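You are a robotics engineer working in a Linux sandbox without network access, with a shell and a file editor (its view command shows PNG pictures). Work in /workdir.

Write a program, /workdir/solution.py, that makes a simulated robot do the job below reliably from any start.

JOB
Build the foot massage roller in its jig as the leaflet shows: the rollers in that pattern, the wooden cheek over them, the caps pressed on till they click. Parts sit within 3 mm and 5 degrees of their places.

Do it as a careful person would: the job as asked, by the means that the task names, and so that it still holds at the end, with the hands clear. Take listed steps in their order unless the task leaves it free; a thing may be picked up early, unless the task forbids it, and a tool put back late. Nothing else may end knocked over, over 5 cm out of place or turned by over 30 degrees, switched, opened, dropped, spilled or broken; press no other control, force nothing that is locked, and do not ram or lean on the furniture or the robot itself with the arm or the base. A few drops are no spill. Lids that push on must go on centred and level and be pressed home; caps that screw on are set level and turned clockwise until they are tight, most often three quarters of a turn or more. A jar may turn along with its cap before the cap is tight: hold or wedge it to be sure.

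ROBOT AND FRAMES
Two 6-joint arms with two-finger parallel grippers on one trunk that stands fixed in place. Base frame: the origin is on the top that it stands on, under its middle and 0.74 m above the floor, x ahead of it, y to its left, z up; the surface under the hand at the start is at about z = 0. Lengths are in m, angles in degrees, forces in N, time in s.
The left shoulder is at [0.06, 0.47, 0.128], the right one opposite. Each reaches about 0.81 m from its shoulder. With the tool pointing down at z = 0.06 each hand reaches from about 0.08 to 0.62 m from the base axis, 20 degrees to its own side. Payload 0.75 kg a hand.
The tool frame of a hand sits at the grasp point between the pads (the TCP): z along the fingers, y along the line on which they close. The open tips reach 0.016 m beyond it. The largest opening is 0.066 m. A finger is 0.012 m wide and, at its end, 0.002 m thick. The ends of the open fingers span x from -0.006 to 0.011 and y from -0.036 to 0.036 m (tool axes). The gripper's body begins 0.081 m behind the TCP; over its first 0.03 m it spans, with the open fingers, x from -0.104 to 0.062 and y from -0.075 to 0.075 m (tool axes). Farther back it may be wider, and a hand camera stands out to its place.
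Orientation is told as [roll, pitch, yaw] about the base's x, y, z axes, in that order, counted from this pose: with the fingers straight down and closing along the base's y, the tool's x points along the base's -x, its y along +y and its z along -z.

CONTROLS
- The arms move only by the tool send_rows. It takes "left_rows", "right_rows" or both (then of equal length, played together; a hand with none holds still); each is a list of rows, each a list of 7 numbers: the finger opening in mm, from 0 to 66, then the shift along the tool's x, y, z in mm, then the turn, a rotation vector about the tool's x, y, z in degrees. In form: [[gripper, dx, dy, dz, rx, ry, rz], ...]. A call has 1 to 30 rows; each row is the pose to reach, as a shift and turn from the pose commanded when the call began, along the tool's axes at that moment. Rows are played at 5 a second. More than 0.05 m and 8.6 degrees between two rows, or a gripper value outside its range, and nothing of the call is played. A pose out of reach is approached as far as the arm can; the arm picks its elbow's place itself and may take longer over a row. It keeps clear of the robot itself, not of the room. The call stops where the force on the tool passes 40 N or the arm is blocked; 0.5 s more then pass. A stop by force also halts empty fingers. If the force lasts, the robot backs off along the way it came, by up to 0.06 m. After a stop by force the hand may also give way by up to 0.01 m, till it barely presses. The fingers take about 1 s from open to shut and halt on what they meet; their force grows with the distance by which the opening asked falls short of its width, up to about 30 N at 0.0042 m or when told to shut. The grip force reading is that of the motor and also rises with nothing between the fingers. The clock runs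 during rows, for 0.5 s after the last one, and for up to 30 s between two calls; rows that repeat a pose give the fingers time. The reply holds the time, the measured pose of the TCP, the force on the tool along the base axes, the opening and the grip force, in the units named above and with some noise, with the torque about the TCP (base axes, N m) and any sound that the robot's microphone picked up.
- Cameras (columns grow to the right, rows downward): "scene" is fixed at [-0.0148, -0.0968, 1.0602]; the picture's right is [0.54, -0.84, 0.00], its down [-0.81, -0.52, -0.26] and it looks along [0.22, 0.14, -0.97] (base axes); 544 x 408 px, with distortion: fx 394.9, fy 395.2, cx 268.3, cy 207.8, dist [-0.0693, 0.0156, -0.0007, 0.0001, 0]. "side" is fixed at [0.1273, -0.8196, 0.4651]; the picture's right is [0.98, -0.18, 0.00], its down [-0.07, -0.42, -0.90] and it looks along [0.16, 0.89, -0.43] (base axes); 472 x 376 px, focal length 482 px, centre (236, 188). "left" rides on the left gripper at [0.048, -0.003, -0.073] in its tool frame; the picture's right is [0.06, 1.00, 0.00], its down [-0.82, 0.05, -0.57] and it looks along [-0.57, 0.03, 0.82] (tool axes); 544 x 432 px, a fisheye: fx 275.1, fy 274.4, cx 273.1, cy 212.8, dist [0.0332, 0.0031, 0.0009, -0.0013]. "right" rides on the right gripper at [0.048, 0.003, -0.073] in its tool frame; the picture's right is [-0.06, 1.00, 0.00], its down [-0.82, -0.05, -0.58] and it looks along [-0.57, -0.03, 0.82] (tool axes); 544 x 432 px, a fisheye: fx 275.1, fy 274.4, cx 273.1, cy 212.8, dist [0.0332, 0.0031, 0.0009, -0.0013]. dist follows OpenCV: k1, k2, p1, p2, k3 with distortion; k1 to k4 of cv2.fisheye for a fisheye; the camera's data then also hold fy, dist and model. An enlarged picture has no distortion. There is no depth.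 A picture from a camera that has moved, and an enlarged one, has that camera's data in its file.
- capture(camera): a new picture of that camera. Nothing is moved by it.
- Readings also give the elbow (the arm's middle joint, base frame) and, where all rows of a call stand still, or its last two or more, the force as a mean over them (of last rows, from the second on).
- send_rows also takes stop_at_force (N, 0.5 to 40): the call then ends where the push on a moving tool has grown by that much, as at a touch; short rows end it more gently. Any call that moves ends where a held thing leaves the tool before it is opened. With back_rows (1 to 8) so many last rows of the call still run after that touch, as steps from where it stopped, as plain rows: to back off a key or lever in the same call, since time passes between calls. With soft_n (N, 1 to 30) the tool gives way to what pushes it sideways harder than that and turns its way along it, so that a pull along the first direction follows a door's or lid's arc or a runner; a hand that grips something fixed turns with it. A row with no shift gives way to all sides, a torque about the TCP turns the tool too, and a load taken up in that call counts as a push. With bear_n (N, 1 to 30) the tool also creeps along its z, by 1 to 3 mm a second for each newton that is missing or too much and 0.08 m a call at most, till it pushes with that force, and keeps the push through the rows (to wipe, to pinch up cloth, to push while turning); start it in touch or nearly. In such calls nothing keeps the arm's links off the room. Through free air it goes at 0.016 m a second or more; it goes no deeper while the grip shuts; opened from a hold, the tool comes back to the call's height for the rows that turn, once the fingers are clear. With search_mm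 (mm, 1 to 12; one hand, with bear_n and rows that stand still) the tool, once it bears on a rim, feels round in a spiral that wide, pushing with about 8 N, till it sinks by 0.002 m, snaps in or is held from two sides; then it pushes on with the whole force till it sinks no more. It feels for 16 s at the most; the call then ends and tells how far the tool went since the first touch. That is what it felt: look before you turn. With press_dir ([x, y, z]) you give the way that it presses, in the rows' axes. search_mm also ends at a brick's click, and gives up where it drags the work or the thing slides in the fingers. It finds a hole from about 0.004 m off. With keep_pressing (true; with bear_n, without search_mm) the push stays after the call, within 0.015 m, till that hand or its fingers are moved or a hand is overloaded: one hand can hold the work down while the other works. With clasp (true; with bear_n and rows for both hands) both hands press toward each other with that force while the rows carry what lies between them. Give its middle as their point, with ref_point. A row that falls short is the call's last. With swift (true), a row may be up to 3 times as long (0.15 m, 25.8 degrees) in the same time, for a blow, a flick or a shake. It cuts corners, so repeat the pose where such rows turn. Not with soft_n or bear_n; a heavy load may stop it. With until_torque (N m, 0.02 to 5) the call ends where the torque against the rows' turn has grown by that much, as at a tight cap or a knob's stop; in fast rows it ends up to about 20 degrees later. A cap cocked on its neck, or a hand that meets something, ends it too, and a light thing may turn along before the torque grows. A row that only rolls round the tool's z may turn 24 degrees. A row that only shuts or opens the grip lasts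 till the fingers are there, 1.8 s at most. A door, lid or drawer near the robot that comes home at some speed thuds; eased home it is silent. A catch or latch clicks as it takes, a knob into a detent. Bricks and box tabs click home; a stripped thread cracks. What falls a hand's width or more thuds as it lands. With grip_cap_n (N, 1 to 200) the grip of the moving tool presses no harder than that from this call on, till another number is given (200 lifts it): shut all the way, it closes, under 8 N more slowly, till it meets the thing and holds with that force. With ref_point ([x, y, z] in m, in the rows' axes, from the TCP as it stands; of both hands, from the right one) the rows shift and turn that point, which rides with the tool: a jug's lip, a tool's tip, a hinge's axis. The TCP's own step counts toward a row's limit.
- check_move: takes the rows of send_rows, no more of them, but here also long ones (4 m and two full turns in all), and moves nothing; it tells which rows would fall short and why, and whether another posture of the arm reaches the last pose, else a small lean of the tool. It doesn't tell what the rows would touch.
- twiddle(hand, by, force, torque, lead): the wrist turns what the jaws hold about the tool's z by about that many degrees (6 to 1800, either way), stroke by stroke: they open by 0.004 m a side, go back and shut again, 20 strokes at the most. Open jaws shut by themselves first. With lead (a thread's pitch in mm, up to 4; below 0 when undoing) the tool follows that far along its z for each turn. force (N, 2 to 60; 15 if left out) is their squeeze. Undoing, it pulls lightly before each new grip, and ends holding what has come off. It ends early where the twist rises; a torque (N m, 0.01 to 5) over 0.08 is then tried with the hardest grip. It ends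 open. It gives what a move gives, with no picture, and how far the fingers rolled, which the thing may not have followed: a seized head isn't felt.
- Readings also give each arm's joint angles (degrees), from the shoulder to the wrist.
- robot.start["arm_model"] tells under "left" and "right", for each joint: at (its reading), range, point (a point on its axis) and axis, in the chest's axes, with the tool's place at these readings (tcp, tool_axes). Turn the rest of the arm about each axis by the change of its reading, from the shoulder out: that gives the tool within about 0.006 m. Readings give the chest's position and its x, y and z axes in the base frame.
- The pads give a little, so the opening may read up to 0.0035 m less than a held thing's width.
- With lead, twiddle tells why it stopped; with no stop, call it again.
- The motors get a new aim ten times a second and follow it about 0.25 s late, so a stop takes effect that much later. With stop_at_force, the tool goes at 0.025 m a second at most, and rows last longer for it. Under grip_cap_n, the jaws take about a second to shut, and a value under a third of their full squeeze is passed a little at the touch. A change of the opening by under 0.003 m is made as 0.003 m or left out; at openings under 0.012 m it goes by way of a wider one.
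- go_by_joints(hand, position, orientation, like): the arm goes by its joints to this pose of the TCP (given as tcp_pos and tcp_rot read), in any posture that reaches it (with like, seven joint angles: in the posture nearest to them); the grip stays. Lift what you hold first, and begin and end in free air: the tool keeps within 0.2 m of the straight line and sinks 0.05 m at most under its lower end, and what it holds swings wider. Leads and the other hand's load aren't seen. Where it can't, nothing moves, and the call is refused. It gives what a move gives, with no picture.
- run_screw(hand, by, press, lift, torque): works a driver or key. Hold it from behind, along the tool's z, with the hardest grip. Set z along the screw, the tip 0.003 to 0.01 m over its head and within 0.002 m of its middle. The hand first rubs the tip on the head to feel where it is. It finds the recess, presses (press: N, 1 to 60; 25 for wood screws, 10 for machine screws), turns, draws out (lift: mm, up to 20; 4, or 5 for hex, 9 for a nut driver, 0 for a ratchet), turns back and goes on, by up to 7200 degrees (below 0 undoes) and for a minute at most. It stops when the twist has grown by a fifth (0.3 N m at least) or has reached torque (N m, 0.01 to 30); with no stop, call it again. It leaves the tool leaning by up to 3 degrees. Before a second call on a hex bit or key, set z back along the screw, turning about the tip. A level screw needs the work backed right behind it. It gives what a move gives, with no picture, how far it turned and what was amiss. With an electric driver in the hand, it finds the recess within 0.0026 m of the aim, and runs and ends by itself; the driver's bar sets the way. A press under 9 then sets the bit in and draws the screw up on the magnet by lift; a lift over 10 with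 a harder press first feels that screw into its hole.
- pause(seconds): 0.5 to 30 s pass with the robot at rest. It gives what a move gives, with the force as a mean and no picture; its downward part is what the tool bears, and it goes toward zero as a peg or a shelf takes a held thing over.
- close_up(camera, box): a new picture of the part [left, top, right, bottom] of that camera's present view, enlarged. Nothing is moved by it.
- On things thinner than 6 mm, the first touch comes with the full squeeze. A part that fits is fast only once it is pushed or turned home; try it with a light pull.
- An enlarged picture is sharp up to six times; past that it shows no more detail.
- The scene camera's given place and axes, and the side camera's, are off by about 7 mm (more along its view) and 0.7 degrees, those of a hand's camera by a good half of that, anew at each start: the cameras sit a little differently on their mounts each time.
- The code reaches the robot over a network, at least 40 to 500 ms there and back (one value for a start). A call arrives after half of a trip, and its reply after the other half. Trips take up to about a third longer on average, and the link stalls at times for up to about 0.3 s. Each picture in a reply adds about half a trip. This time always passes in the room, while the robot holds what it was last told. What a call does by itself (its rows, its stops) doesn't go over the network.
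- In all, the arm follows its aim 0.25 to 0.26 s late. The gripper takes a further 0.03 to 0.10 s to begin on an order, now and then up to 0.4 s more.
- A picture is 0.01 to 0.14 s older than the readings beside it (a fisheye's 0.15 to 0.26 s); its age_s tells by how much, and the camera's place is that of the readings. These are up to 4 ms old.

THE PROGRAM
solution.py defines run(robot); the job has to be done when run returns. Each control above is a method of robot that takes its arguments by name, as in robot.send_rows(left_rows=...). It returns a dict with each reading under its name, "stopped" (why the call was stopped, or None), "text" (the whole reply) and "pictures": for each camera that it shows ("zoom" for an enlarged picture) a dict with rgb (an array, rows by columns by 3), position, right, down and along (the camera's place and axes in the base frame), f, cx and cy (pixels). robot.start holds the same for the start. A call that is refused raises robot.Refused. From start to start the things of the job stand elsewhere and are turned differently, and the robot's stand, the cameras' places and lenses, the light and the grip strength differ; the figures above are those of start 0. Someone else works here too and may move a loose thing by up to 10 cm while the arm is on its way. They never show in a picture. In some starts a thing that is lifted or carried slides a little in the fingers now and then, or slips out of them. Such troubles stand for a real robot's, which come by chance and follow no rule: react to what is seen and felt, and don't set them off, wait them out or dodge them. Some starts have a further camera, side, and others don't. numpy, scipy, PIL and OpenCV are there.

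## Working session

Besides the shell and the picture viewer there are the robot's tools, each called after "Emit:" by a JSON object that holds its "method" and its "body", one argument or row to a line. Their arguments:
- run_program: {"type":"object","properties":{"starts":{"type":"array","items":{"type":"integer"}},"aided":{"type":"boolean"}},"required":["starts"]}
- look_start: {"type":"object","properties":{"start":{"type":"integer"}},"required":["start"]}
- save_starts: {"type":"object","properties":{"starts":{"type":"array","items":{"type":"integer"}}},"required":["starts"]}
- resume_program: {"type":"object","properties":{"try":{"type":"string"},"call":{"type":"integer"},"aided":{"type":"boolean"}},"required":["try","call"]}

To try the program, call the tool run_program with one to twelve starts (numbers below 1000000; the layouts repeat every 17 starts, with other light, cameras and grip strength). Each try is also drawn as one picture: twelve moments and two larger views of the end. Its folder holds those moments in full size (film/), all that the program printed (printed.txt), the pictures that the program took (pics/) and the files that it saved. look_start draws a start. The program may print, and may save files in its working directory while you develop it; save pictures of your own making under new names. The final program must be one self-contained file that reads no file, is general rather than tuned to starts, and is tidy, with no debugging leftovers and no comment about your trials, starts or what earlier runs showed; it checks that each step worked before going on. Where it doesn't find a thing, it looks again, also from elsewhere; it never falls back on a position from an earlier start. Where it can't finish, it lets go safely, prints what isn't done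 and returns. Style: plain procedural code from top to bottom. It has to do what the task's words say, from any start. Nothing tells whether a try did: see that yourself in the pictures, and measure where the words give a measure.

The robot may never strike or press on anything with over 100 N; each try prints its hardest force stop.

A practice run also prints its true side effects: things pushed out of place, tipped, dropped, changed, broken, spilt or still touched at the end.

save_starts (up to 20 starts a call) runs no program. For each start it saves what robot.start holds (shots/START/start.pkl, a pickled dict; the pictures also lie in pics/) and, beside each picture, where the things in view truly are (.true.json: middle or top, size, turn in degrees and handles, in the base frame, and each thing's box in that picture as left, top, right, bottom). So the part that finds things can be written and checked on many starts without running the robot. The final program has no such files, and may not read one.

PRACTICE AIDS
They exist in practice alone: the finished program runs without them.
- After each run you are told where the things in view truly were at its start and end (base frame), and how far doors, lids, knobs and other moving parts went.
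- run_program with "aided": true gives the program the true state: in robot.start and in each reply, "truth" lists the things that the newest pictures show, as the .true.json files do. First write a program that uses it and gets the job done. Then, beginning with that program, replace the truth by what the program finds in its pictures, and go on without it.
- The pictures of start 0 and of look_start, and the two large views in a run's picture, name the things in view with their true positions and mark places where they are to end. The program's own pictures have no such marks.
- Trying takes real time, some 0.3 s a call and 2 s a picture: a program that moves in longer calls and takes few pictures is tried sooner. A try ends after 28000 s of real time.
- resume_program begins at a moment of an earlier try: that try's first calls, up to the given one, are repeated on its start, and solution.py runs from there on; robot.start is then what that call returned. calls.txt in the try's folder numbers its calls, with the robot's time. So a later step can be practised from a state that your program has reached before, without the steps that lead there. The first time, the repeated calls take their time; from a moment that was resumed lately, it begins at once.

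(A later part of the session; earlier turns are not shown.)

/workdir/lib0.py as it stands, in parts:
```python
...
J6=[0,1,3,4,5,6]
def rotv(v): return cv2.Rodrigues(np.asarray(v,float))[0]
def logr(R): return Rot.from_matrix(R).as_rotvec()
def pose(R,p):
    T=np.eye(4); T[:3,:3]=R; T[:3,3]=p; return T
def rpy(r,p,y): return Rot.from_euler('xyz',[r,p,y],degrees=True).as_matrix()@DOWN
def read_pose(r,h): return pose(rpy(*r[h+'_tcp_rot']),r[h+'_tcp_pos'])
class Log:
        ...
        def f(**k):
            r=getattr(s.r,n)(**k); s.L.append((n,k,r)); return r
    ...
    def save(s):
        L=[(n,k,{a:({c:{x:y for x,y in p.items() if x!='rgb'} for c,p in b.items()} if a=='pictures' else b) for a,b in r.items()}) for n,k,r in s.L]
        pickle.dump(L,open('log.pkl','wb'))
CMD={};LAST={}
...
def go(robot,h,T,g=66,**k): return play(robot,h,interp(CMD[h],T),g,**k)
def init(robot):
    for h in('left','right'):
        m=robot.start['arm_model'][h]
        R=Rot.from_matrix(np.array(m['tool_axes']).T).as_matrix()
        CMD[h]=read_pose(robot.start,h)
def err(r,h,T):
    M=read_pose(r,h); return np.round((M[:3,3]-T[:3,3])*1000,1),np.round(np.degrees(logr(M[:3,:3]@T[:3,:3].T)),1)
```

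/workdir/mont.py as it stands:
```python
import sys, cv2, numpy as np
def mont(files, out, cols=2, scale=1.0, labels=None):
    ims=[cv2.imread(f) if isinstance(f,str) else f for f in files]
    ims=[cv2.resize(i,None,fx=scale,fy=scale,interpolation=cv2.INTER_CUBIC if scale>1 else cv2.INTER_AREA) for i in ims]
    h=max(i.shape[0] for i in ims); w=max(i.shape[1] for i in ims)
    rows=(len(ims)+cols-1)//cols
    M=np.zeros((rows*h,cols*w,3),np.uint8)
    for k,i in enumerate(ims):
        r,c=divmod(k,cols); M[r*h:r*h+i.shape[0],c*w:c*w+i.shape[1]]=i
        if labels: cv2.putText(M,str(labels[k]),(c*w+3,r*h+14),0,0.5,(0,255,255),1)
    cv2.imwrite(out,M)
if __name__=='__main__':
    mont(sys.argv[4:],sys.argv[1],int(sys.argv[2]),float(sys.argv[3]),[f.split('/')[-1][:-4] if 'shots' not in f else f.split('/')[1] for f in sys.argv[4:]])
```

```bash
cd /workdir; head -55 runs/003_start0/printed.txt | cut -c1-150; python3 -c "
import pickle
L=pickle.load(open('runs/003_start0/log.pkl','rb'))
for i,(n,k,r) in enumerate(L):
    if 74<i<82 and n=='send_rows': print(i,len(k['right_rows']),k['right_rows'][-1]); print('\n'.join(l for l in r['text'].split('\n') if not l.startswith(('left','chest')))) 
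"
```

```text
(array([-2.9, -2.4,  0.7]), array([-0.4, -0.1, -0.4])) [-5.8, -10.4, -4.4]
0 2 [-1.9 -0.8  1. ] [-0.1 -0.3 -0.3] [-5.9, -11.6, -5.5] [61.7, 30.8, 0.0, 48.5, -0.3, 100.7, 16.8]
0 4 [1.2 0.2 1.7] [ 0.1 -0.4 -0.2] [-6.7, -12.0, -4.7] [61.4, 31.4, 0.0, 47.3, -0.3, 101.1, 16.5]
0 6 [3.8 1.  1.7] [ 0.1 -0.4 -0.1] [-6.9, -11.8, -6.1] [61.2, 31.9, 0.0, 46.6, -0.3, 101.3, 16.2]
0 8 [6.2 0.  1.7] [ 0.1 -0.4 -0.1] [-6.8, -12.8, -5.4] [60.9, 32.0, 0.0, 46.3, -0.3, 101.5, 15.9]
0 10 [ 7.1 -0.5  1.6] [-0.  -0.4 -0.1] [-6.4, -10.7, -5.5] [60.8, 32.1, 0.0, 46.1, -0.3, 101.6, 15.8]
0 12 [ 9.3 -0.9  1.4] [-0.1 -0.4 -0.1] [-7.2, -12.4, -5.5] [60.5, 32.4, 0.0, 45.7, -0.3, 101.8, 15.6]
0 14 [12.4 -0.7  2. ] [-0.  -0.4 -0.2] [-7.5, -12.2, -6.8] [60.2, 32.9, 0.0, 44.7, -0.3, 102.2, 15.3]
0 12 [12.5 -0.7  1.9] [-0.  -0.4 -0.2] [2.4, 4.1, 4.1] [60.2, 32.9, 0.0, 44.7, -0.3, 102.2, 15.3]
0 10 [12.3 -1.2  0.9] [-0.1 -0.3 -0.2] [3.0, 5.9, 4.8] [60.2, 32.9, 0.0, 45.0, -0.3, 102.1, 15.3]
0 8 [10.4 -1.  -3.3] [-0.5 -0.1 -0.2] [4.6, 6.4, 4.2] [60.4, 32.9, 0.0, 45.8, -0.3, 101.8, 15.5]
0 6 [ 8.   0.2 -3.9] [-0.6 -0.1 -0.1] [5.6, 10.7, 5.5] [60.7, 32.8, 0.0, 46.0, -0.3, 101.7, 15.8]
0 4 [ 6.2  0.8 -6.8] [-0.8  0.1 -0.1] [8.1, 13.6, 5.6] [60.9, 32.8, 0.0, 46.6, -0.3, 101.4, 16.0]
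0 2 [ 5.2  0.8 -7.5] [-1.   0.1 -0.2] [8.8, 14.6, 4.3] [61.0, 32.8, 0.0, 46.8, -0.3, 101.4, 16.1]
0 0 [ 2.   0.6 -8.4] [-1.1  0.2 -0.1] [8.5, 14.7, 5.9] [61.4, 32.4, 0.0, 47.6, -0.3, 101.1, 16.4]
0 -2 [ 0.7  0.5 -8.6] [-1.1  0.2 -0.2] [9.0, 15.4, 5.1] [61.5, 32.2, 0.0, 48.1, -0.3, 100.9, 16.5]
0 -4 [-1.1  0.8 -8.7] [-1.1  0.2 -0.2] [7.6, 13.3, 3.4] [61.7, 32.0, 0.0, 48.3, -0.3, 100.8, 16.8]
0 -6 [-3.2  0.1 -8.7] [-1.1  0.2 -0.2] [8.4, 15.2, 5.1] [61.8, 31.5, 0.0, 49.2, -0.3, 100.4, 16.9]
0 -8 [-5.8  0.  -8.2] [-1.1  0.2 -0.2] [9.3, 15.2, 5.5] [62.1, 31.1, 0.0, 49.7, -0.3, 100.2, 17.2]
0 -6 [-5.9  0.4 -7.3] [-1.   0.1 -0.2] [-0.5, -2.2, -4.9] [62.1, 31.1, 0.0, 49.6, -0.3, 100.2, 17.2]
0 -4 [-5.5  0.8 -6. ] [-0.8  0.1 -0.2] [-2.4, -4.8, -4.4] [62.1, 31.1, 0.0, 49.3, -0.3, 100.3, 17.2]
0 -2 [-3.6  0.7 -2.7] [-0.4 -0.1 -0.2] [-4.2, -6.8, -4.5] [61.9, 31.1, 0.0, 48.7, -0.3, 100.5, 17.0]
0 0 [-2.1  0.4 -1.8] [-0.4 -0.2 -0.2] [-5.4, -9.8, -4.8] [61.7, 31.1, 0.0, 48.5, -0.3, 100.5, 16.8]
1 2 [-1.7  1.   0.4] [-0.1 -0.4 -0.2] [-5.7, -12.0, -5.7] [61.7, 31.1, 0.0, 48.1, -0.3, 100.7, 16.8]
1 4 [-0.4  3.2  1.9] [-0.  -0.4 -0.2] [-5.7, -12.3, -5.8] [61.8, 32.0, 0.0, 46.4, -0.3, 101.4, 16.8]
1 6 [0.3 4.7 0.8] [-0.  -0.4 -0.2] [-6.1, -12.1, -6.5] [61.8, 32.5, 0.0, 45.7, -0.3, 101.7, 16.8]
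1 8 [0.9 6.1 1.6] [-0.  -0.4 -0.2] [-6.7, -12.7, -5.5] [61.8, 33.0, 0.0, 44.7, -0.3, 102.2, 16.8]
1 10 [0.6 8.6 1.1] [-0.  -0.4 -0.2] [-6.6, -11.9, -6.3] [61.9, 33.6, 0.0, 43.6, -0.3, 102.6, 17.0]
1 12 [ 1.3 10.8  1.3] [-0.  -0.4 -0.2] [-6.5, -12.7, -5.8] [62.0, 34.4, 0.0, 42.2, -0.3, 103.2, 17.1]
1 14 [ 1.7 12.5  2. ] [-0.  -0.4 -0.2] [-5.7, -13.7, -5.6] [62.0, 35.1, 0.0, 41.0, -0.3, 103.8, 17.1]
1 12 [ 1.7 12.5  2. ] [-0.  -0.4 -0.2] [-4.5, -9.2, -4.3] [62.0, 35.1, 0.0, 40.9, -0.3, 103.8, 17.1]
1 10 [ 1.1 11.6 -2.4] [-0.5 -0.1 -0.2] [5.5, 11.0, 5.1] [62.0, 35.1, 0.0, 41.8, -0.3, 103.5, 17.1]
1 8 [ 1.  10.9 -8.6] [-1.   0.1 -0.2] [7.7, 15.9, 4.6] [62.0, 35.1, 0.0, 43.0, -0.3, 102.9, 17.1]
1 6 [-0.3  8.1 -8.5] [-1.2  0.2 -0.2] [7.9, 15.8, 6.2] [62.0, 34.2, 0.0, 44.6, -0.3, 102.4, 17.0]
1 4 [-0.4  7.1 -9.2] [-1.2  0.2 -0.2] [8.6, 16.9, 4.7] [61.9, 33.8, 0.0, 45.3, -0.3, 102.0, 17.0]
1 2 [ 0.   4.6 -9. ] [-1.1  0.2 -0.2] [8.3, 15.4, 4.1] [61.8, 33.1, 0.0, 46.5, -0.3, 101.4, 16.8]
1 0 [ 0.3  2.4 -8.9] [-1.1  0.2 -0.1] [8.7, 15.5, 4.2] [61.6, 32.6, 0.0, 47.3, -0.3, 101.1, 16.7]
1 -2 [-0.1  1.5 -9.5] [-1.1  0.2 -0.1] [7.6, 15.6, 5.4] [61.6, 32.2, 0.0, 48.1, -0.3, 100.8, 16.6]
1 -4 [ 0.6 -0.8 -9.5] [-1.1  0.2 -0.2] [8.0, 15.9, 4.9] [61.4, 31.8, 0.0, 48.9, -0.3, 100.4, 16.5]
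1 -6 [-0.1 -2.2 -9.6] [-1.1  0.2 -0.1] [7.7, 14.9, 5.7] [61.4, 31.2, 0.0, 49.8, -0.3, 100.0, 16.4]
1 -8 [ 0.3 -4.1 -9.4] [-1.1  0.2 -0.1] [8.5, 14.1, 4.9] [61.3, 30.8, 0.0, 50.5, -0.3, 99.8, 16.3]
1 -6 [ 0.3 -4.2 -9.3] [-1.1  0.2 -0.1] [4.6, 8.4, 2.5] [61.3, 30.8, 0.0, 50.5, -0.3, 99.8, 16.3]
1 -4 [ 0.6 -3.8 -6.8] [-0.8  0.1 -0.1] [-2.3, -3.5, -4.5] [61.3, 30.8, 0.0, 50.1, -0.3, 99.9, 16.3]
1 -2 [ 1.  -3.1 -1.7] [-0.4 -0.2 -0.1] [-4.0, -8.1, -5.2] [61.3, 30.8, 0.0, 49.1, -0.3, 100.4, 16.3]
1 0 [ 0.8 -1.8  2.7] [-0.  -0.4 -0.2] [-6.3, -12.9, -5.9] [61.3, 30.8, 0.0, 48.1, -0.3, 100.9, 16.4]
2 2 [ 0.  -0.9  4.2] [-0.  -0.4 -0.2] [-5.7, -12.7, -5.5] [61.5, 31.0, 0.0, 47.5, -0.3, 101.3, 16.5]
2 4 [ 0.  -0.8  5.1] [-0.1 -0.4 -0.2] [-5.4, -10.8, -6.2] [61.5, 31.2, 0.0, 47.1, -0.3, 101.7, 16.5]
2 6 [ 0.2 -0.6  7.8] [-0.  -0.4 -0.2] [-5.7, -11.9, -5.2] [61.5, 31.3, 0.0, 46.3, -0.3, 102.2, 16.5]
2 8 [ 0.3 -0.5  9.6] [-0.  -0.4 -0.2] [-6.5, -12.7, -5.7] [61.5, 31.5, 0.0, 45.6, -0.3, 102.7, 16.5]
2 10 [ 0.1 -0.4 11. ] [-0.  -0.4 -0.2] [-6.3, -11.4, -6.6] [61.5, 31.6, 0.0, 45.2, -0.3, 103.1, 16.5]
2 12 [-0.2 -1.5 13.7] [-0.1 -0.4 -0.2] [-5.4, -11.1, -5.9] [61.5, 31.7, 0.0, 44.6, -0.3, 103.7, 16.5]
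2 14 [-0.1 -0.9 16. ] [-0.  -0.4 -0.2] [-6.3, -12.3, -6.2] [61.5, 31.9, 0.0, 43.7, -0.3, 104.2, 16.5]
2 12 [ 0.1 -0.6 16. ] [ 0.1 -0.5 -0.2] [3.1, 4.6, 3.2] [61.5, 31.9, 0.0, 43.6, -0.3, 104.2, 16.5]
2 10 [ 0.1 -0.4 13. ] [-0.1 -0.4 -0.2] [1.6, 2.7, 2.8] [61.5, 31.9, 0.0, 44.2, -0.3, 103.7, 16.5]
2 8 [0.4 0.3 9.6] [-0.1 -0.4 -0.2] [3.1, 6.1, 4.2] [61.5, 32.0, 0.0, 44.9, -0.3, 103.1, 16.5]
75 12 [66.0, 0.0, 0.0, 0.0, 0.0, 0.0, 89.99999999999994]
t: 64.0
right_tcp_pos: [0.301, 0.0004, 0.2132]
right_tcp_rot: [0.1, -0.4, 0.4]
right_wrist_force: [-7.9, -13.7, -6.4]
right_ft_torque: [0.23, -0.04, 0.0]
right_finger_gap: 0.066
right_gripper_force: 0.2
right_joint angles: [63.0, 42.2, 0.0, 27.8, -0.3, 109.7, 62.5]
right_elbow: [0.172, -0.2511, 0.31]
right joints allow a turn about the tool's z of: [110.0, -230.0]
78 6 [66.0, 0.0, 50.00000000000001, 9.99999999999998, 0.0, 0.0, -44.99999999999997]
t: 65.1
right_tcp_pos: [0.3027, 0.0084, 0.2104]
right_tcp_rot: [0.1, -0.2, 8.3]
right_wrist_force: [-2.6, -6.2, -0.5]
right_ft_torque: [0.16, -0.11, -0.02]
right_finger_gap: 0.066
right_gripper_force: 0.0
right_joint angles: [63.1, 48.9, 0.0, 15.5, -0.1, 115.4, 54.7]
right_elbow: [0.1799, -0.233, 0.2801]
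right hand out of reach, approached as far as the arm can: row 2 (row 2: the arm is stretched; short by 0.008 m and 6.0 degrees)
right joints allow a turn about the tool's z of: [120.0, -230.0]
80 3 [66.0, 49.49747468305837, -91.92388155425121, -49.999999999999986, 0.0, 0.0, 0.0]
t: 66.6
right_tcp_pos: [0.2655, -0.0848, 0.2513]
right_tcp_rot: [-0.5, 0.2, 8.8]
right_wrist_force: [5.0, 10.2, 6.0]
right_ft_torque: [-0.11, 0.1, -0.02]
right_finger_gap: 0.066
right_gripper_force: 0.0
right_joint angles: [62.0, 16.6, 0.0, 63.4, -0.1, 100.6, 53.1]
right_elbow: [0.127, -0.3441, 0.399]
right joints allow a turn about the tool's z of: [120.0, -220.0]
```

```bash
cd /workdir; ls runs/003_start0/pics/*.png | xargs -n1 basename | tr '\n' ' '; cd runs/003_start0/pics; python3 ../../../mont.py ../../../v/a.png 3 1.2 $(ls *_zoom.png); python3 ../../../mont.py ../../../v/b.png 3 1 $(ls *_right.png | sed -n '2,5p;8p;15p')
```

```text
000_left.png 000_right.png 000_scene.png 000_side.png 082_right.png 084_right.png 085_zoom.png 088_right.png 089_zoom.png 091_right.png 093_right.png 095_right.png 099_right.png 101_right.png 104_right.png 106_right.png 109_right.png 111_right.png 115_side.png 116_zoom.png 117_right.png 120_side.png 121_zoom.png 122_right.png 126_side.png 127_zoom.png 128_right.png 131_side.png 132_zoom.png 133_right.png 
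```

View /workdir/v/a.png

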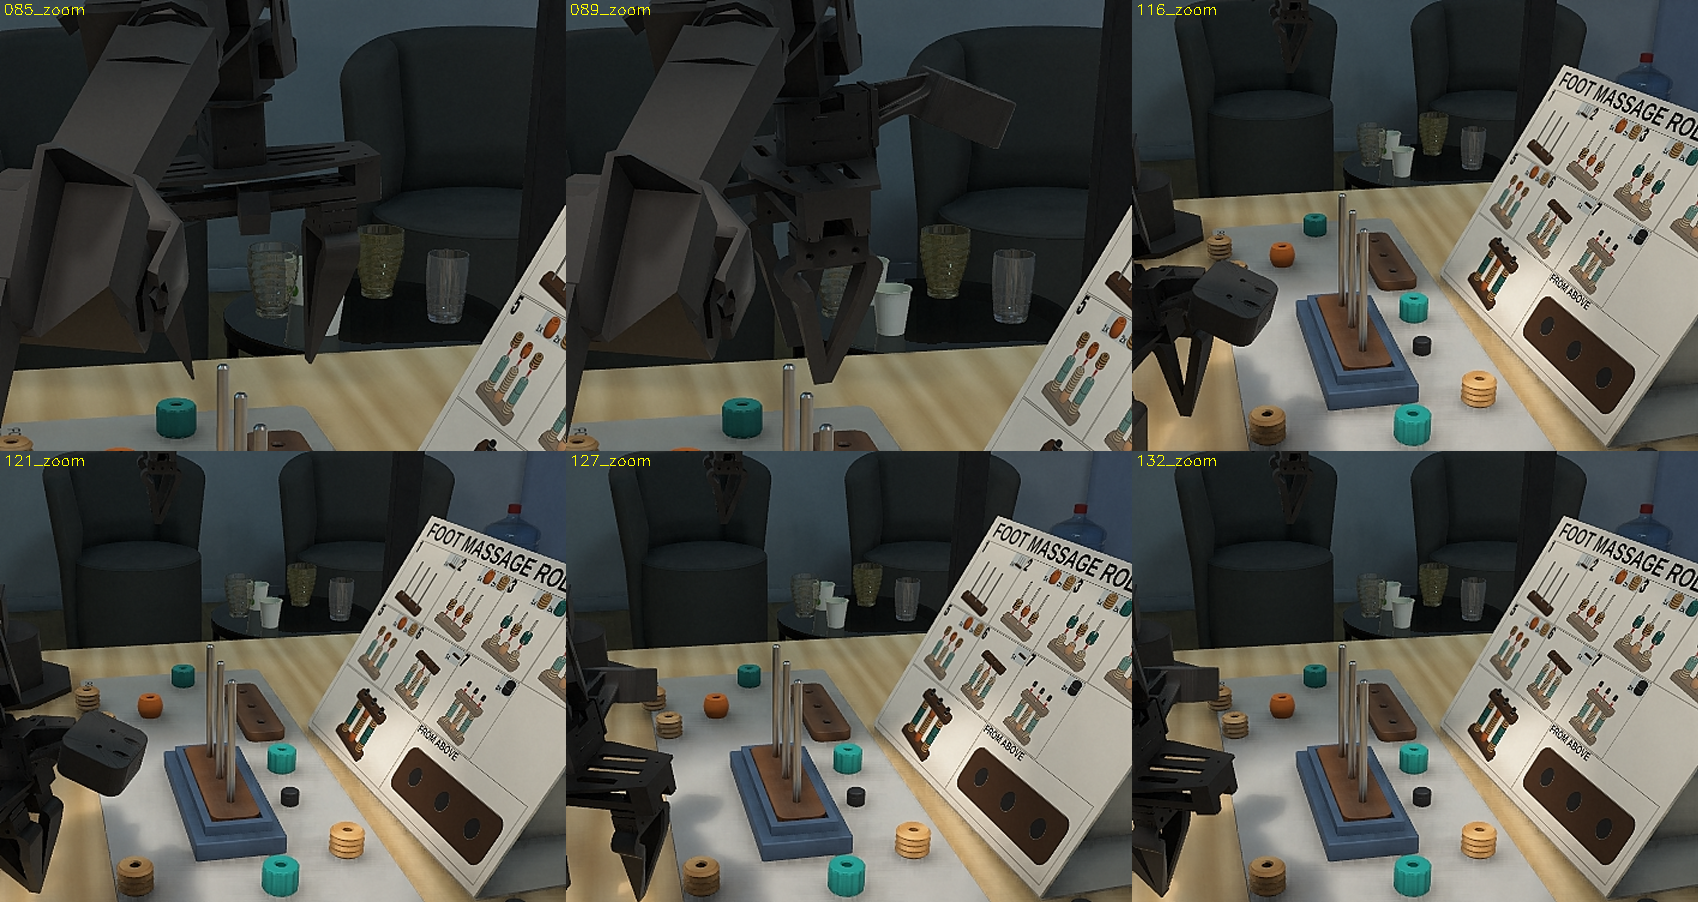

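View /workdir/v/b.png

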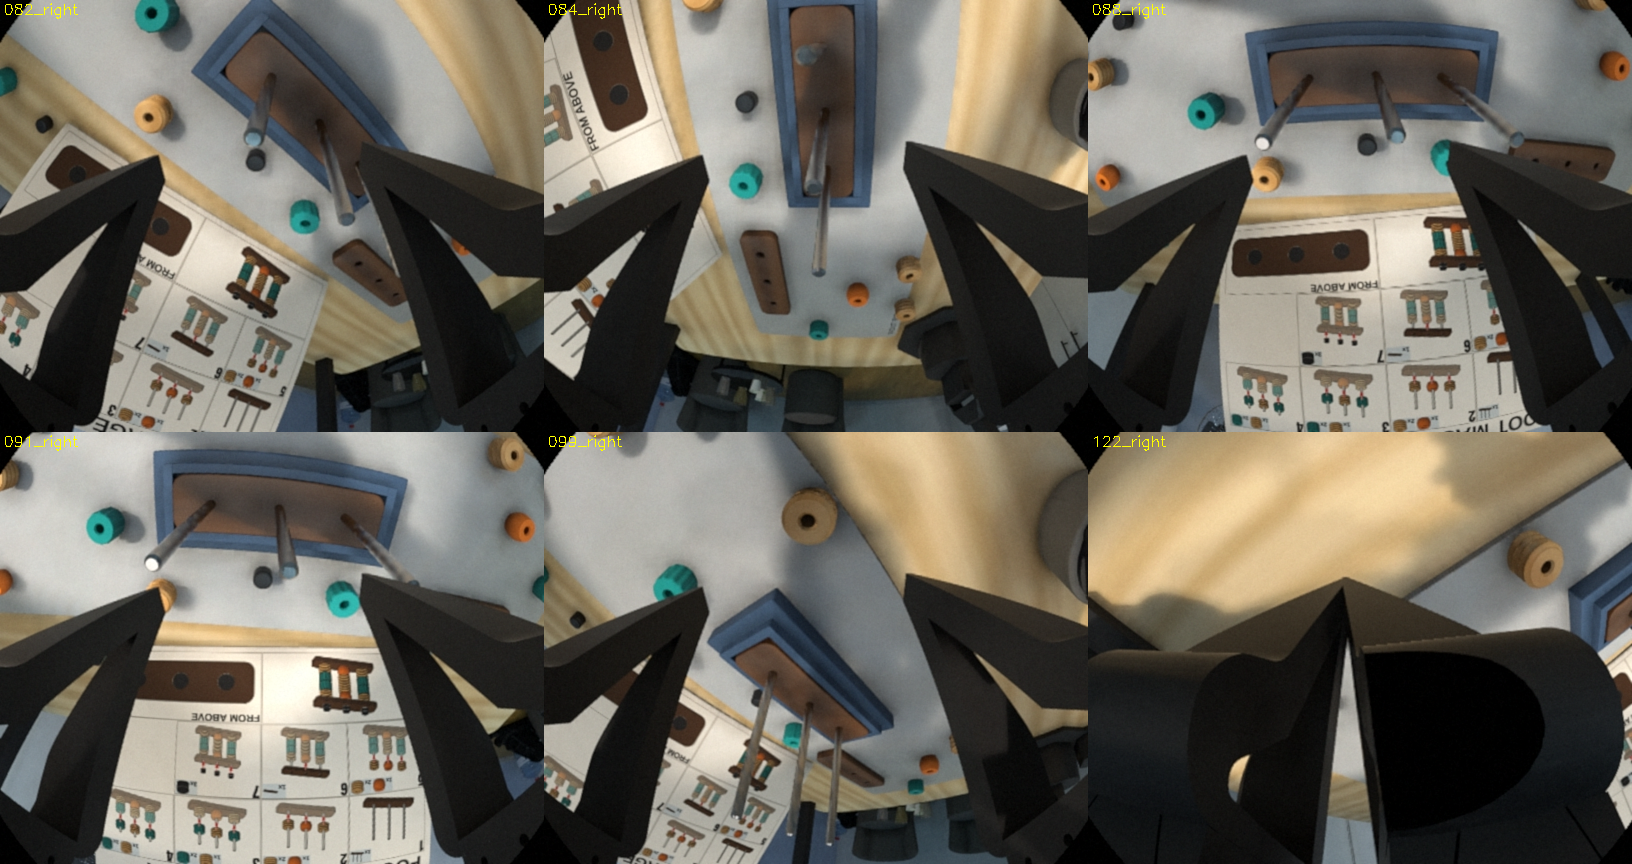

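```bash
cd /workdir
cat >> lib0.py <<'E'
ARM={}
def arm_of(start,h):
    m=start['arm_model'][h]; c=np.array(start['chest position']); A=np.array(start['chest axes']).T
    ax=np.array(m['axis'])[J6]@A.T; ax/=np.linalg.norm(ax,axis=1)[:,None]
    return dict(at=np.radians(m['at'])[J6],axis=ax,point=np.array(m['point'])[J6]@A.T+c,lim=np.radians(m['range'])[J6],
                home=pose(Rot.from_matrix(A@np.array(m['tool_axes']).T).as_matrix(),A@m['tcp']+c))
def fk(arm,q,full=False):
    T=np.eye(4); axes=[];pts=[]
    for a,p,d in zip(arm['axis'],arm['point'],q-arm['at']):
        axes.append(T[:3,:3]@a); pts.append(T[:3,:3]@p+T[:3,3])
        R=rotv(a*d); T=T@pose(R,p-R@p)
    T=T@arm['home']
    if not full: return T
    axes=np.array(axes);pts=np.array(pts)
    return T,np.vstack([np.cross(axes,T[:3,3]-pts).T,axes.T]),pts
def ik(arm,T,q):
    q=q.copy()
    for _ in range(40):
        F,J,_=fk(arm,q,True)
        e=np.r_[T[:3,3]-F[:3,3],logr(T[:3,:3]@F[:3,:3].T)]
        if np.abs(e).max()<1e-6: break
        d=np.linalg.solve(J.T@J+1e-6*np.eye(6),J.T@e); q+=d*min(1,0.3/np.abs(d).max())
        q=np.clip(q,arm['lim'][:,0],arm['lim'][:,1])
    return q,np.abs(e).max()<1e-4
def joints(r,h): return np.radians(r[h+'_joint angles'])[J6]
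E
cat > t1.py <<'E'
from lib0 import *
np.set_printoptions(suppress=True,linewidth=200,precision=2)
L=pickle.load(open('runs/003_start0/log.pkl','rb'))
arm=arm_of(L[0][2],'right')
print(np.linalg.norm(np.diff(np.vstack([arm['point'],arm['home'][:3,3]]),axis=0),axis=1)*1000)
for i,(n,k,r) in enumerate(L):
    if n=='send_rows' and r['cmd'][0]=='right':
        T=read_pose(r,'right'); q=joints(r,'right'); F=fk(arm,q)
        q2,ok=ik(arm,T,q); qc,ok=ik(arm,r['cmd'][1],q)
        if i<76 and i%2==0: print(i,np.degrees(q2-q),'cmd-q',np.degrees(qc-q2), 'tau',fk(arm,q,True)[1].T@np.r_[r['right_wrist_force'],r['right_ft_torque']])
        elif i>76 and i%4==0: print(i,(F[:3,3]-T[:3,3])*1000)
E
python3 t1.py
```

```text
[ 48.   305.87 199.99  99.97 104.71  95.01]
2 [-0.01  0.15 -0.18 -0.01  0.07 -0.04] cmd-q [-0.29  0.7  -1.05  0.33  0.04 -0.63] tau [ 0.09  1.44  3.26  0.08  2.61 -0.02]
4 [ 0.    0.03 -0.01  0.03 -0.02 -0.02] cmd-q [-0.4   0.52 -0.55  0.28  0.27 -0.55] tau [0.02 1.   3.11 0.06 2.54 0.03]
6 [-0.01  0.14 -0.22  0.03  0.08 -0.04] cmd-q [-0.29  0.43 -0.41  0.28  0.21 -0.33] tau [-0.17  1.27  3.37 -0.03  2.66  0.01]
8 [ 0.06  0.1  -0.17 -0.04  0.1  -0.08] cmd-q [-0.35  0.73 -0.98  0.35  0.37 -0.38] tau [0.02 1.42 3.43 0.02 2.7  0.04]
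10 [ 0.07  0.1  -0.14 -0.06  0.06  0.02] cmd-q [-0.06  0.23 -0.02  0.38  0.   -0.18] tau [-0.04 -1.46 -1.63 -0.05 -0.73  0.02]
12 [ 0.03  0.01 -0.06  0.   -0.02 -0.  ] cmd-q [ 0.17 -0.33 -0.08  0.31  0.01  0.04] tau [-0.35 -1.4  -2.23 -0.13 -1.45 -0.06]
14 [ 0.04  0.19 -0.32  0.02  0.17 -0.09] cmd-q [ 0.06 -1.04  0.46  0.29 -0.23  0.02] tau [-0.17 -1.4  -3.69 -0.08 -2.91 -0.04]
16 [-0.04  0.04 -0.07 -0.01 -0.01 -0.08] cmd-q [ 0.04 -1.1   0.23  0.33 -0.17  0.  ] tau [-0.16 -1.53 -4.05 -0.09 -3.19 -0.03]
18 [-0.02  0.03  0.01 -0.   -0.06 -0.05] cmd-q [ 0.12 -1.26  0.45  0.32 -0.22 -0.02] tau [-0.16 -0.39 -3.09 -0.06 -2.86 -0.01]
20 [ 0.01  0.07 -0.03  0.01  0.03 -0.02] cmd-q [ 0.1  -0.96  0.04  0.31 -0.11 -0.04] tau [-0.49 -1.2  -4.09 -0.2  -3.31 -0.04]
22 [ 0.02  0.1  -0.12  0.01  0.07 -0.01] cmd-q [-0.31 -0.44 -0.43  0.3   0.14 -0.46] tau [-0.07  1.64  1.95 -0.06  0.92  0.  ]
24 [ 0.08  0.17 -0.25 -0.04  0.23  0.04] cmd-q [-0.37  0.08 -0.48  0.36  0.19 -0.51] tau [0.01 1.32 2.86 0.01 2.05 0.03]
26 [-0.04  0.07 -0.24 -0.07  0.2   0.01] cmd-q [-0.15  0.39 -0.29  0.38  0.11 -0.27] tau [-0.41  1.58  3.38 -0.13  2.49 -0.01]
28 [-0.01  0.09 -0.23 -0.07  0.08  0.04] cmd-q [ 0.04  0.54 -0.62  0.38  0.28 -0.08] tau [-0.05  1.37  3.34 -0.01  2.65 -0.02]
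30 [-0.    0.16 -0.23 -0.07  0.11 -0.06] cmd-q [ 0.05  0.3  -0.27  0.39  0.17 -0.07] tau [-0.09  1.58  3.36 -0.01  2.66 -0.04]
32 [ 0.05  0.13 -0.25 -0.07  0.15 -0.02] cmd-q [-0.   -0.38  1.06  0.39 -0.48 -0.11] tau [-0.23  1.11  2.32 -0.04  1.81  0.04]
34 [ 0.02  0.05 -0.12 -0.03  0.05 -0.03] cmd-q [-0.19 -1.53  0.98  0.35 -0.39 -0.31] tau [ 0.35 -0.86 -3.57  0.12 -3.31  0.01]
36 [ 0.07  0.2  -0.3  -0.07  0.19  0.02] cmd-q [-0.35 -1.55  0.87  0.38 -0.49 -0.47] tau [ 0.19 -0.78 -3.86  0.11 -3.55  0.02]
38 [ 0.03  0.06 -0.03 -0.01  0.05 -0.11] cmd-q [-0.23 -1.31  0.5   0.32 -0.23 -0.26] tau [-0.11 -0.6  -3.63 -0.06 -3.32 -0.01]
40 [ 0.02  0.   -0.06 -0.01  0.02 -0.01] cmd-q [-0.24 -1.52  0.72  0.32 -0.24 -0.38] tau [ 0.32 -0.95 -3.9   0.12 -3.31 -0.  ]
42 [-0.03  0.1  -0.15 -0.01  0.01 -0.06] cmd-q [-0.32 -1.64  0.93  0.33 -0.32 -0.36] tau [-0.33 -1.06 -3.79 -0.14 -3.09  0.01]
44 [-0.04  0.02 -0.11 -0.    0.04 -0.07] cmd-q [-0.08 -0.53 -0.42  0.32  0.24 -0.12] tau [0.16 1.71 1.73 0.08 0.6  0.  ]
46 [ 0.07  0.12 -0.14 -0.06  0.04  0.03] cmd-q [ 0.03  0.42 -0.2   0.38 -0.02 -0.1 ] tau [-0.32  1.52  3.57 -0.11  2.66 -0.03]
48 [-0.    0.13 -0.3  -0.04  0.1   0.05] cmd-q [-0.09  0.27 -0.24  0.35  0.08 -0.22] tau [-0.2   1.82  3.26 -0.03  2.17 -0.02]
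50 [-0.01  0.17 -0.26 -0.07  0.12  0.04] cmd-q [-0.09  0.21 -0.04  0.38  0.04 -0.21] tau [-0.17  1.34  3.36 -0.04  2.65 -0.02]
52 [-0.02  0.04 -0.18 -0.04  0.07  0.02] cmd-q [-0.08  0.46 -0.45  0.35  0.1  -0.19] tau [-0.28  1.54  3.07 -0.1   2.23 -0.01]
54 [ 0.02  0.12 -0.12 -0.1   0.03  0.04] cmd-q [-0.12  0.17  0.49  0.41 -0.36 -0.22] tau [-0.25 -0.8  -1.36 -0.04 -0.84 -0.01]
56 [ 0.01  0.03 -0.17 -0.04  0.07  0.06] cmd-q [-0.11 -0.15  0.57  0.35 -0.31 -0.23] tau [ 0.11 -1.23 -1.88  0.08 -1.11 -0.01]
58 [ 0.01  0.12 -0.17  0.08  0.09  0.07] cmd-q [-0.11 -0.42  0.33  0.33 -0.21 -0.24] tau [-0.18 -1.88 -3.   -0.08 -1.89  0.02]
60 [ 0.03  0.12 -0.18  0.01  0.02  0.08] cmd-q [-0.13 -0.67  0.55  0.4  -0.3  -0.25] tau [-0.02 -1.02 -2.83 -0.01 -2.21 -0.  ]
62 [ 0.01  0.15 -0.24  0.07  0.15 -0.02] cmd-q [-0.11 -0.93  0.67  0.34 -0.36 -0.15] tau [-0.18 -0.71 -2.92 -0.13 -2.46 -0.02]
64 [-0.    0.06 -0.21  0.07  0.11 -0.03] cmd-q [-0.1  -1.03  0.74  0.34 -0.33 -0.14] tau [ 0.05 -1.13 -2.97  0.01 -2.22  0.02]
66 [ 0.02  0.1  -0.08  0.07  0.05 -0.01] cmd-q [-0.12 -0.77  0.11  0.34  0.04 -0.26] tau [0.24 1.45 1.8  0.12 0.85 0.  ]
68 [ 0.02  0.11 -0.25  0.04  0.1  -0.03] cmd-q [-0.11 -0.56 -0.29  0.37  0.32 -0.25] tau [ 0.35  0.63 -0.24  0.17 -0.77 -0.01]
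70 [ 0.03  0.09 -0.17  0.02  0.05 -0.02] cmd-q [-0.13 -0.54 -0.26  0.4   0.37 -0.25] tau [ 0.09  0.1  -0.51  0.07 -0.68  0.  ]
72 [ 0.05  0.15 -0.26 -0.    0.12  0.07] cmd-q [ 0.03  0.34 -0.36  0.28  0.15 -0.38] tau [0.07 1.56 3.04 0.06 2.9  0.  ]
80 [-0.42 -0.51 -0.58]
84 [-0.03 -0.2  -0.43]
108 [ 0.1   0.17 -0.04]
112 [-0.08 -0.42 -0.09]
```

```bash
cd /workdir; cat > vis0.py <<'E'
import json,glob
from lib0 import *
from scipy.optimize import least_squares
np.set_printoptions(suppress=True,linewidth=200,precision=3)
def load(f):
    p=json.load(open(f[:-4]+'.json')); p['rgb']=cv2.imread(f)[:,:,::-1].copy(); return p
def cam_pose(p):
    return pose(Rot.from_matrix(np.array([p['right'],p['down'],p['along']]).T).as_matrix(),p['position'])
def tf(T,P): return np.asarray(P)@T[:3,:3].T+T[:3,3]
def inv(T): return pose(T[:3,:3].T,-T[:3,:3].T@T[:3,3])
def delta(x): return pose(rotv(x[3:6]),x[:3])
def project(p,X):
    X=np.atleast_2d(X); m=p.get('model')
    if m=='fisheye':
        r=np.hypot(X[:,0],X[:,1])+1e-12; t=np.arctan2(r,X[:,2]); k=p['dist']
        s=t*(1+t**2*(k[0]+t**2*(k[1]+t**2*(k[2]+t**2*k[3]))))/r; x,y=X[:,0]*s,X[:,1]*s
    else:
        x,y=X[:,0]/X[:,2],X[:,1]/X[:,2]
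        if m=='radial':
            k1,k2,p1,p2,k3=p['dist']; r2=x*x+y*y; s=1+r2*(k1+r2*(k2+r2*k3))
            x,y=x*s+2*p1*x*y+p2*(r2+2*x*x),y*s+p1*(r2+2*y*y)+2*p2*x*y
    return np.c_[p['cx']+p['f']*x,p['cy']+p.get('fy',p['f'])*y]
def rays(p,uv):
    uv=np.atleast_2d(uv).astype(float); K=np.array([[p['f'],0,p['cx']],[0,p.get('fy',p['f']),p['cy']],[0,0,1]]); m=p.get('model')
    if m=='fisheye': xy=cv2.fisheye.undistortPoints(uv[None],K,np.array(p['dist'],float))[0]
    else: xy=cv2.undistortPoints(uv[None],K,np.array(p['dist'],float) if m else None)[:,0]
    d=np.c_[xy,np.ones(len(xy))]; return d/np.linalg.norm(d,axis=1)[:,None]
def onplane(p,C,uv,z):
    d=rays(p,uv)@C[:3,:3].T; return C[:3,3]+d*((z-C[2,3])/d[:,2])[:,None]
E
cat > t2.py <<'E'
from vis0 import *
a=load('runs/002_start0/pics/005_zoom.png'); b=load('runs/002_start0/pics/006_zoom.png')
def tri(ua,ub):
    A=np.zeros((3,3));v=np.zeros(3)
    for p,u in((a,ua),(b,ub)):
        C=cam_pose(p); d=C[:3,:3]@rays(p,u)[0]; M=np.eye(3)-np.outer(d,d); A+=M; v+=M@C[:3,3]
    return np.linalg.solve(A,v)*1000
print('tips',tri((184,39),(211,25)),tri((298,109),(226,50)),tri((415,181),(244,79)))
print('base',tri((178,150),(211,194)),tri((279,212),(225,227)),tri((382,274),(242,263)))
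print('plate',tri((528,267),(328,317)),tri((28,172),(139,190)))
print('frame',tri((492,257),(306,295)),tri((418,382),(203,303)))
print('cap',tri((373,103),(333,248)))
cv2.imwrite('v/a.png',cv2.resize(b['rgb'][:,100:380,::-1],None,fx=3,fy=3,interpolation=cv2.INTER_CUBIC))
E
python3 t2.py
```

```text
tips [301.271  85.887 171.659] [300.722  31.183 171.813] [300.643 -24.017 171.256]
base [300.775  85.293  43.67 ] [300.451  30.763  43.187] [300.853 -23.823  42.923]
plate [345.069 -77.318  27.618] [257.456 141.131  25.98 ]
frame [335.874 -61.207  36.175] [267.773 -63.184  37.719]
cap [376.489  24.525  23.193]
```

View /workdir/v/a.png

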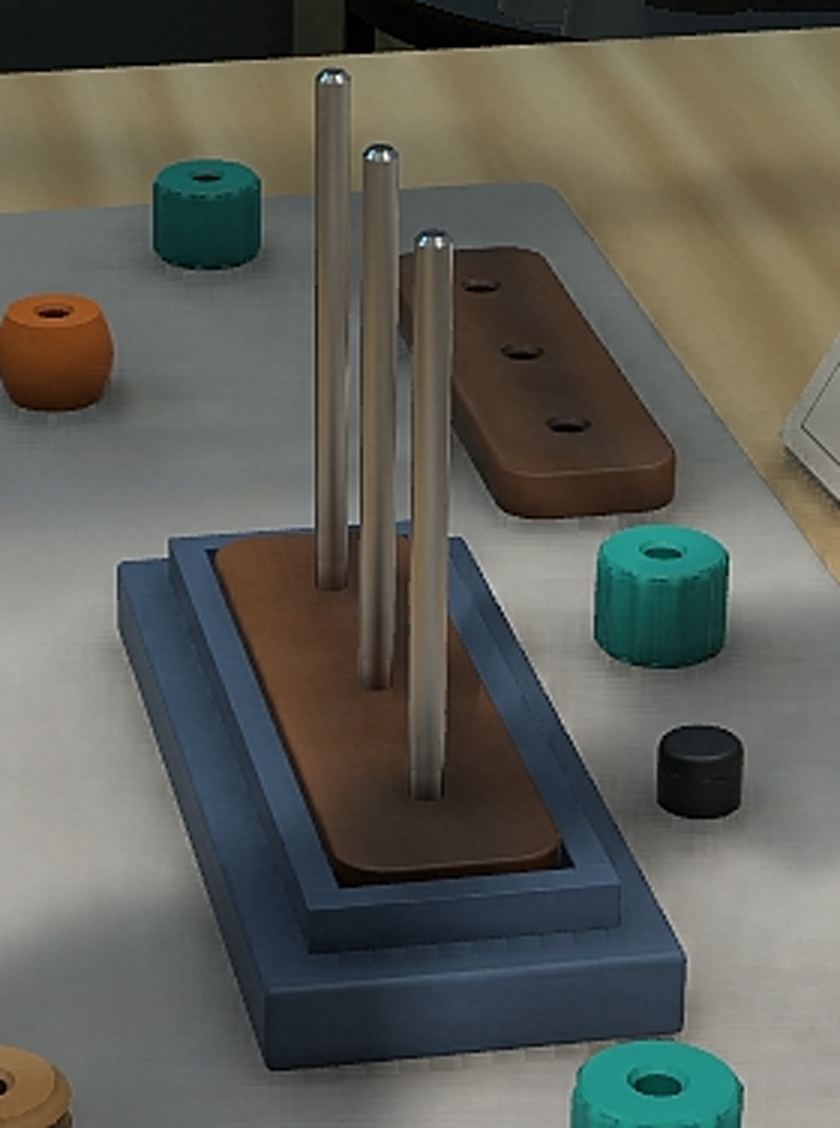

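```bash
cd /workdir; cat > exp.py <<'E'
def run(robot):
    robot=Log(robot); init(robot)
    np.set_printoptions(suppress=True,linewidth=200)
    for h in('left','right'): ARM[h]=arm_of(robot.start,h)
    for h,s in(('left',1),('right',-1)):
        r=robot.go_by_joints(hand=h,position=[0.25,0.45*s,0.25],orientation=[0,0,0]); CMD[h]=pose(rpy(0,0,0),[0.25,0.45*s,0.25])
        print(err(r,h,CMD[h]),r['t'],r['stopped'])
    robot.capture(camera='scene')
    for h,s in(('left',1),('right',-1)):
        q=joints(r,h)
        for k,(x,y,z,yaw,pit) in enumerate([(0.28,0.09,0.22,60,-10),(0.27,0.06,0.21,60,0),(0.26,0.09,0.19+.02,30,0),(0.27,0.06,0.21,60,0),(0.29,0.03,0.215,60,-15),(0.27,0.06,0.21,60,0),(0.27,0.08,0.26,60,0),(0.27,0.06,0.21,60,0),
             (0.29,0.06,0.21,90,0),(0.29,0.06,0.21,0,0),(0.29,0.06,0.21,135,0),(0.29,0.06,0.21,-30,0),(0.30,0.05,0.24,60,-30),(0.20,0.12,0.22,60,15),(0.17,0.10,0.15,40,0),(0.28,0.20,0.13,80,0),(0.28,0.30,0.13,90,-15),(0.28,0.30,0.2,90,0),(0.40,0.20,0.22,110,-10),(0.12,0.1,0.2,30,-15)]):
            T=pose(rpy(0,pit,-s*yaw),[x,s*y,z])
            q2,ok=ik(ARM[h],T,q)
            if not ok or q2[2]<0.3: print('skip',k,np.degrees(q2)); continue
            q=q2
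            if z<0.2: U=T.copy(); U[2,3]=0.21; go(robot,h,U)
            r=go(robot,h,T); r=robot.pause(seconds=0.5); print(k,*err(r,h,T),r[h+'_wrist_force'],r[h+'_joint angles'])
            robot.capture(camera=h)
            if k in(0,2,4,13): robot.close_up(camera=h,box=[123,0,423,260])
            if z<0.2: go(robot,h,U)
        go(robot,h,pose(rpy(0,0,0),[0.25,0.3*s,0.25]))
        r=go(robot,h,pose(rpy(0,0,0),[0.25,0.45*s,0.25]))
    robot.save()
E
cat lib0.py exp.py > solution.py
```

```text
(no output)
```

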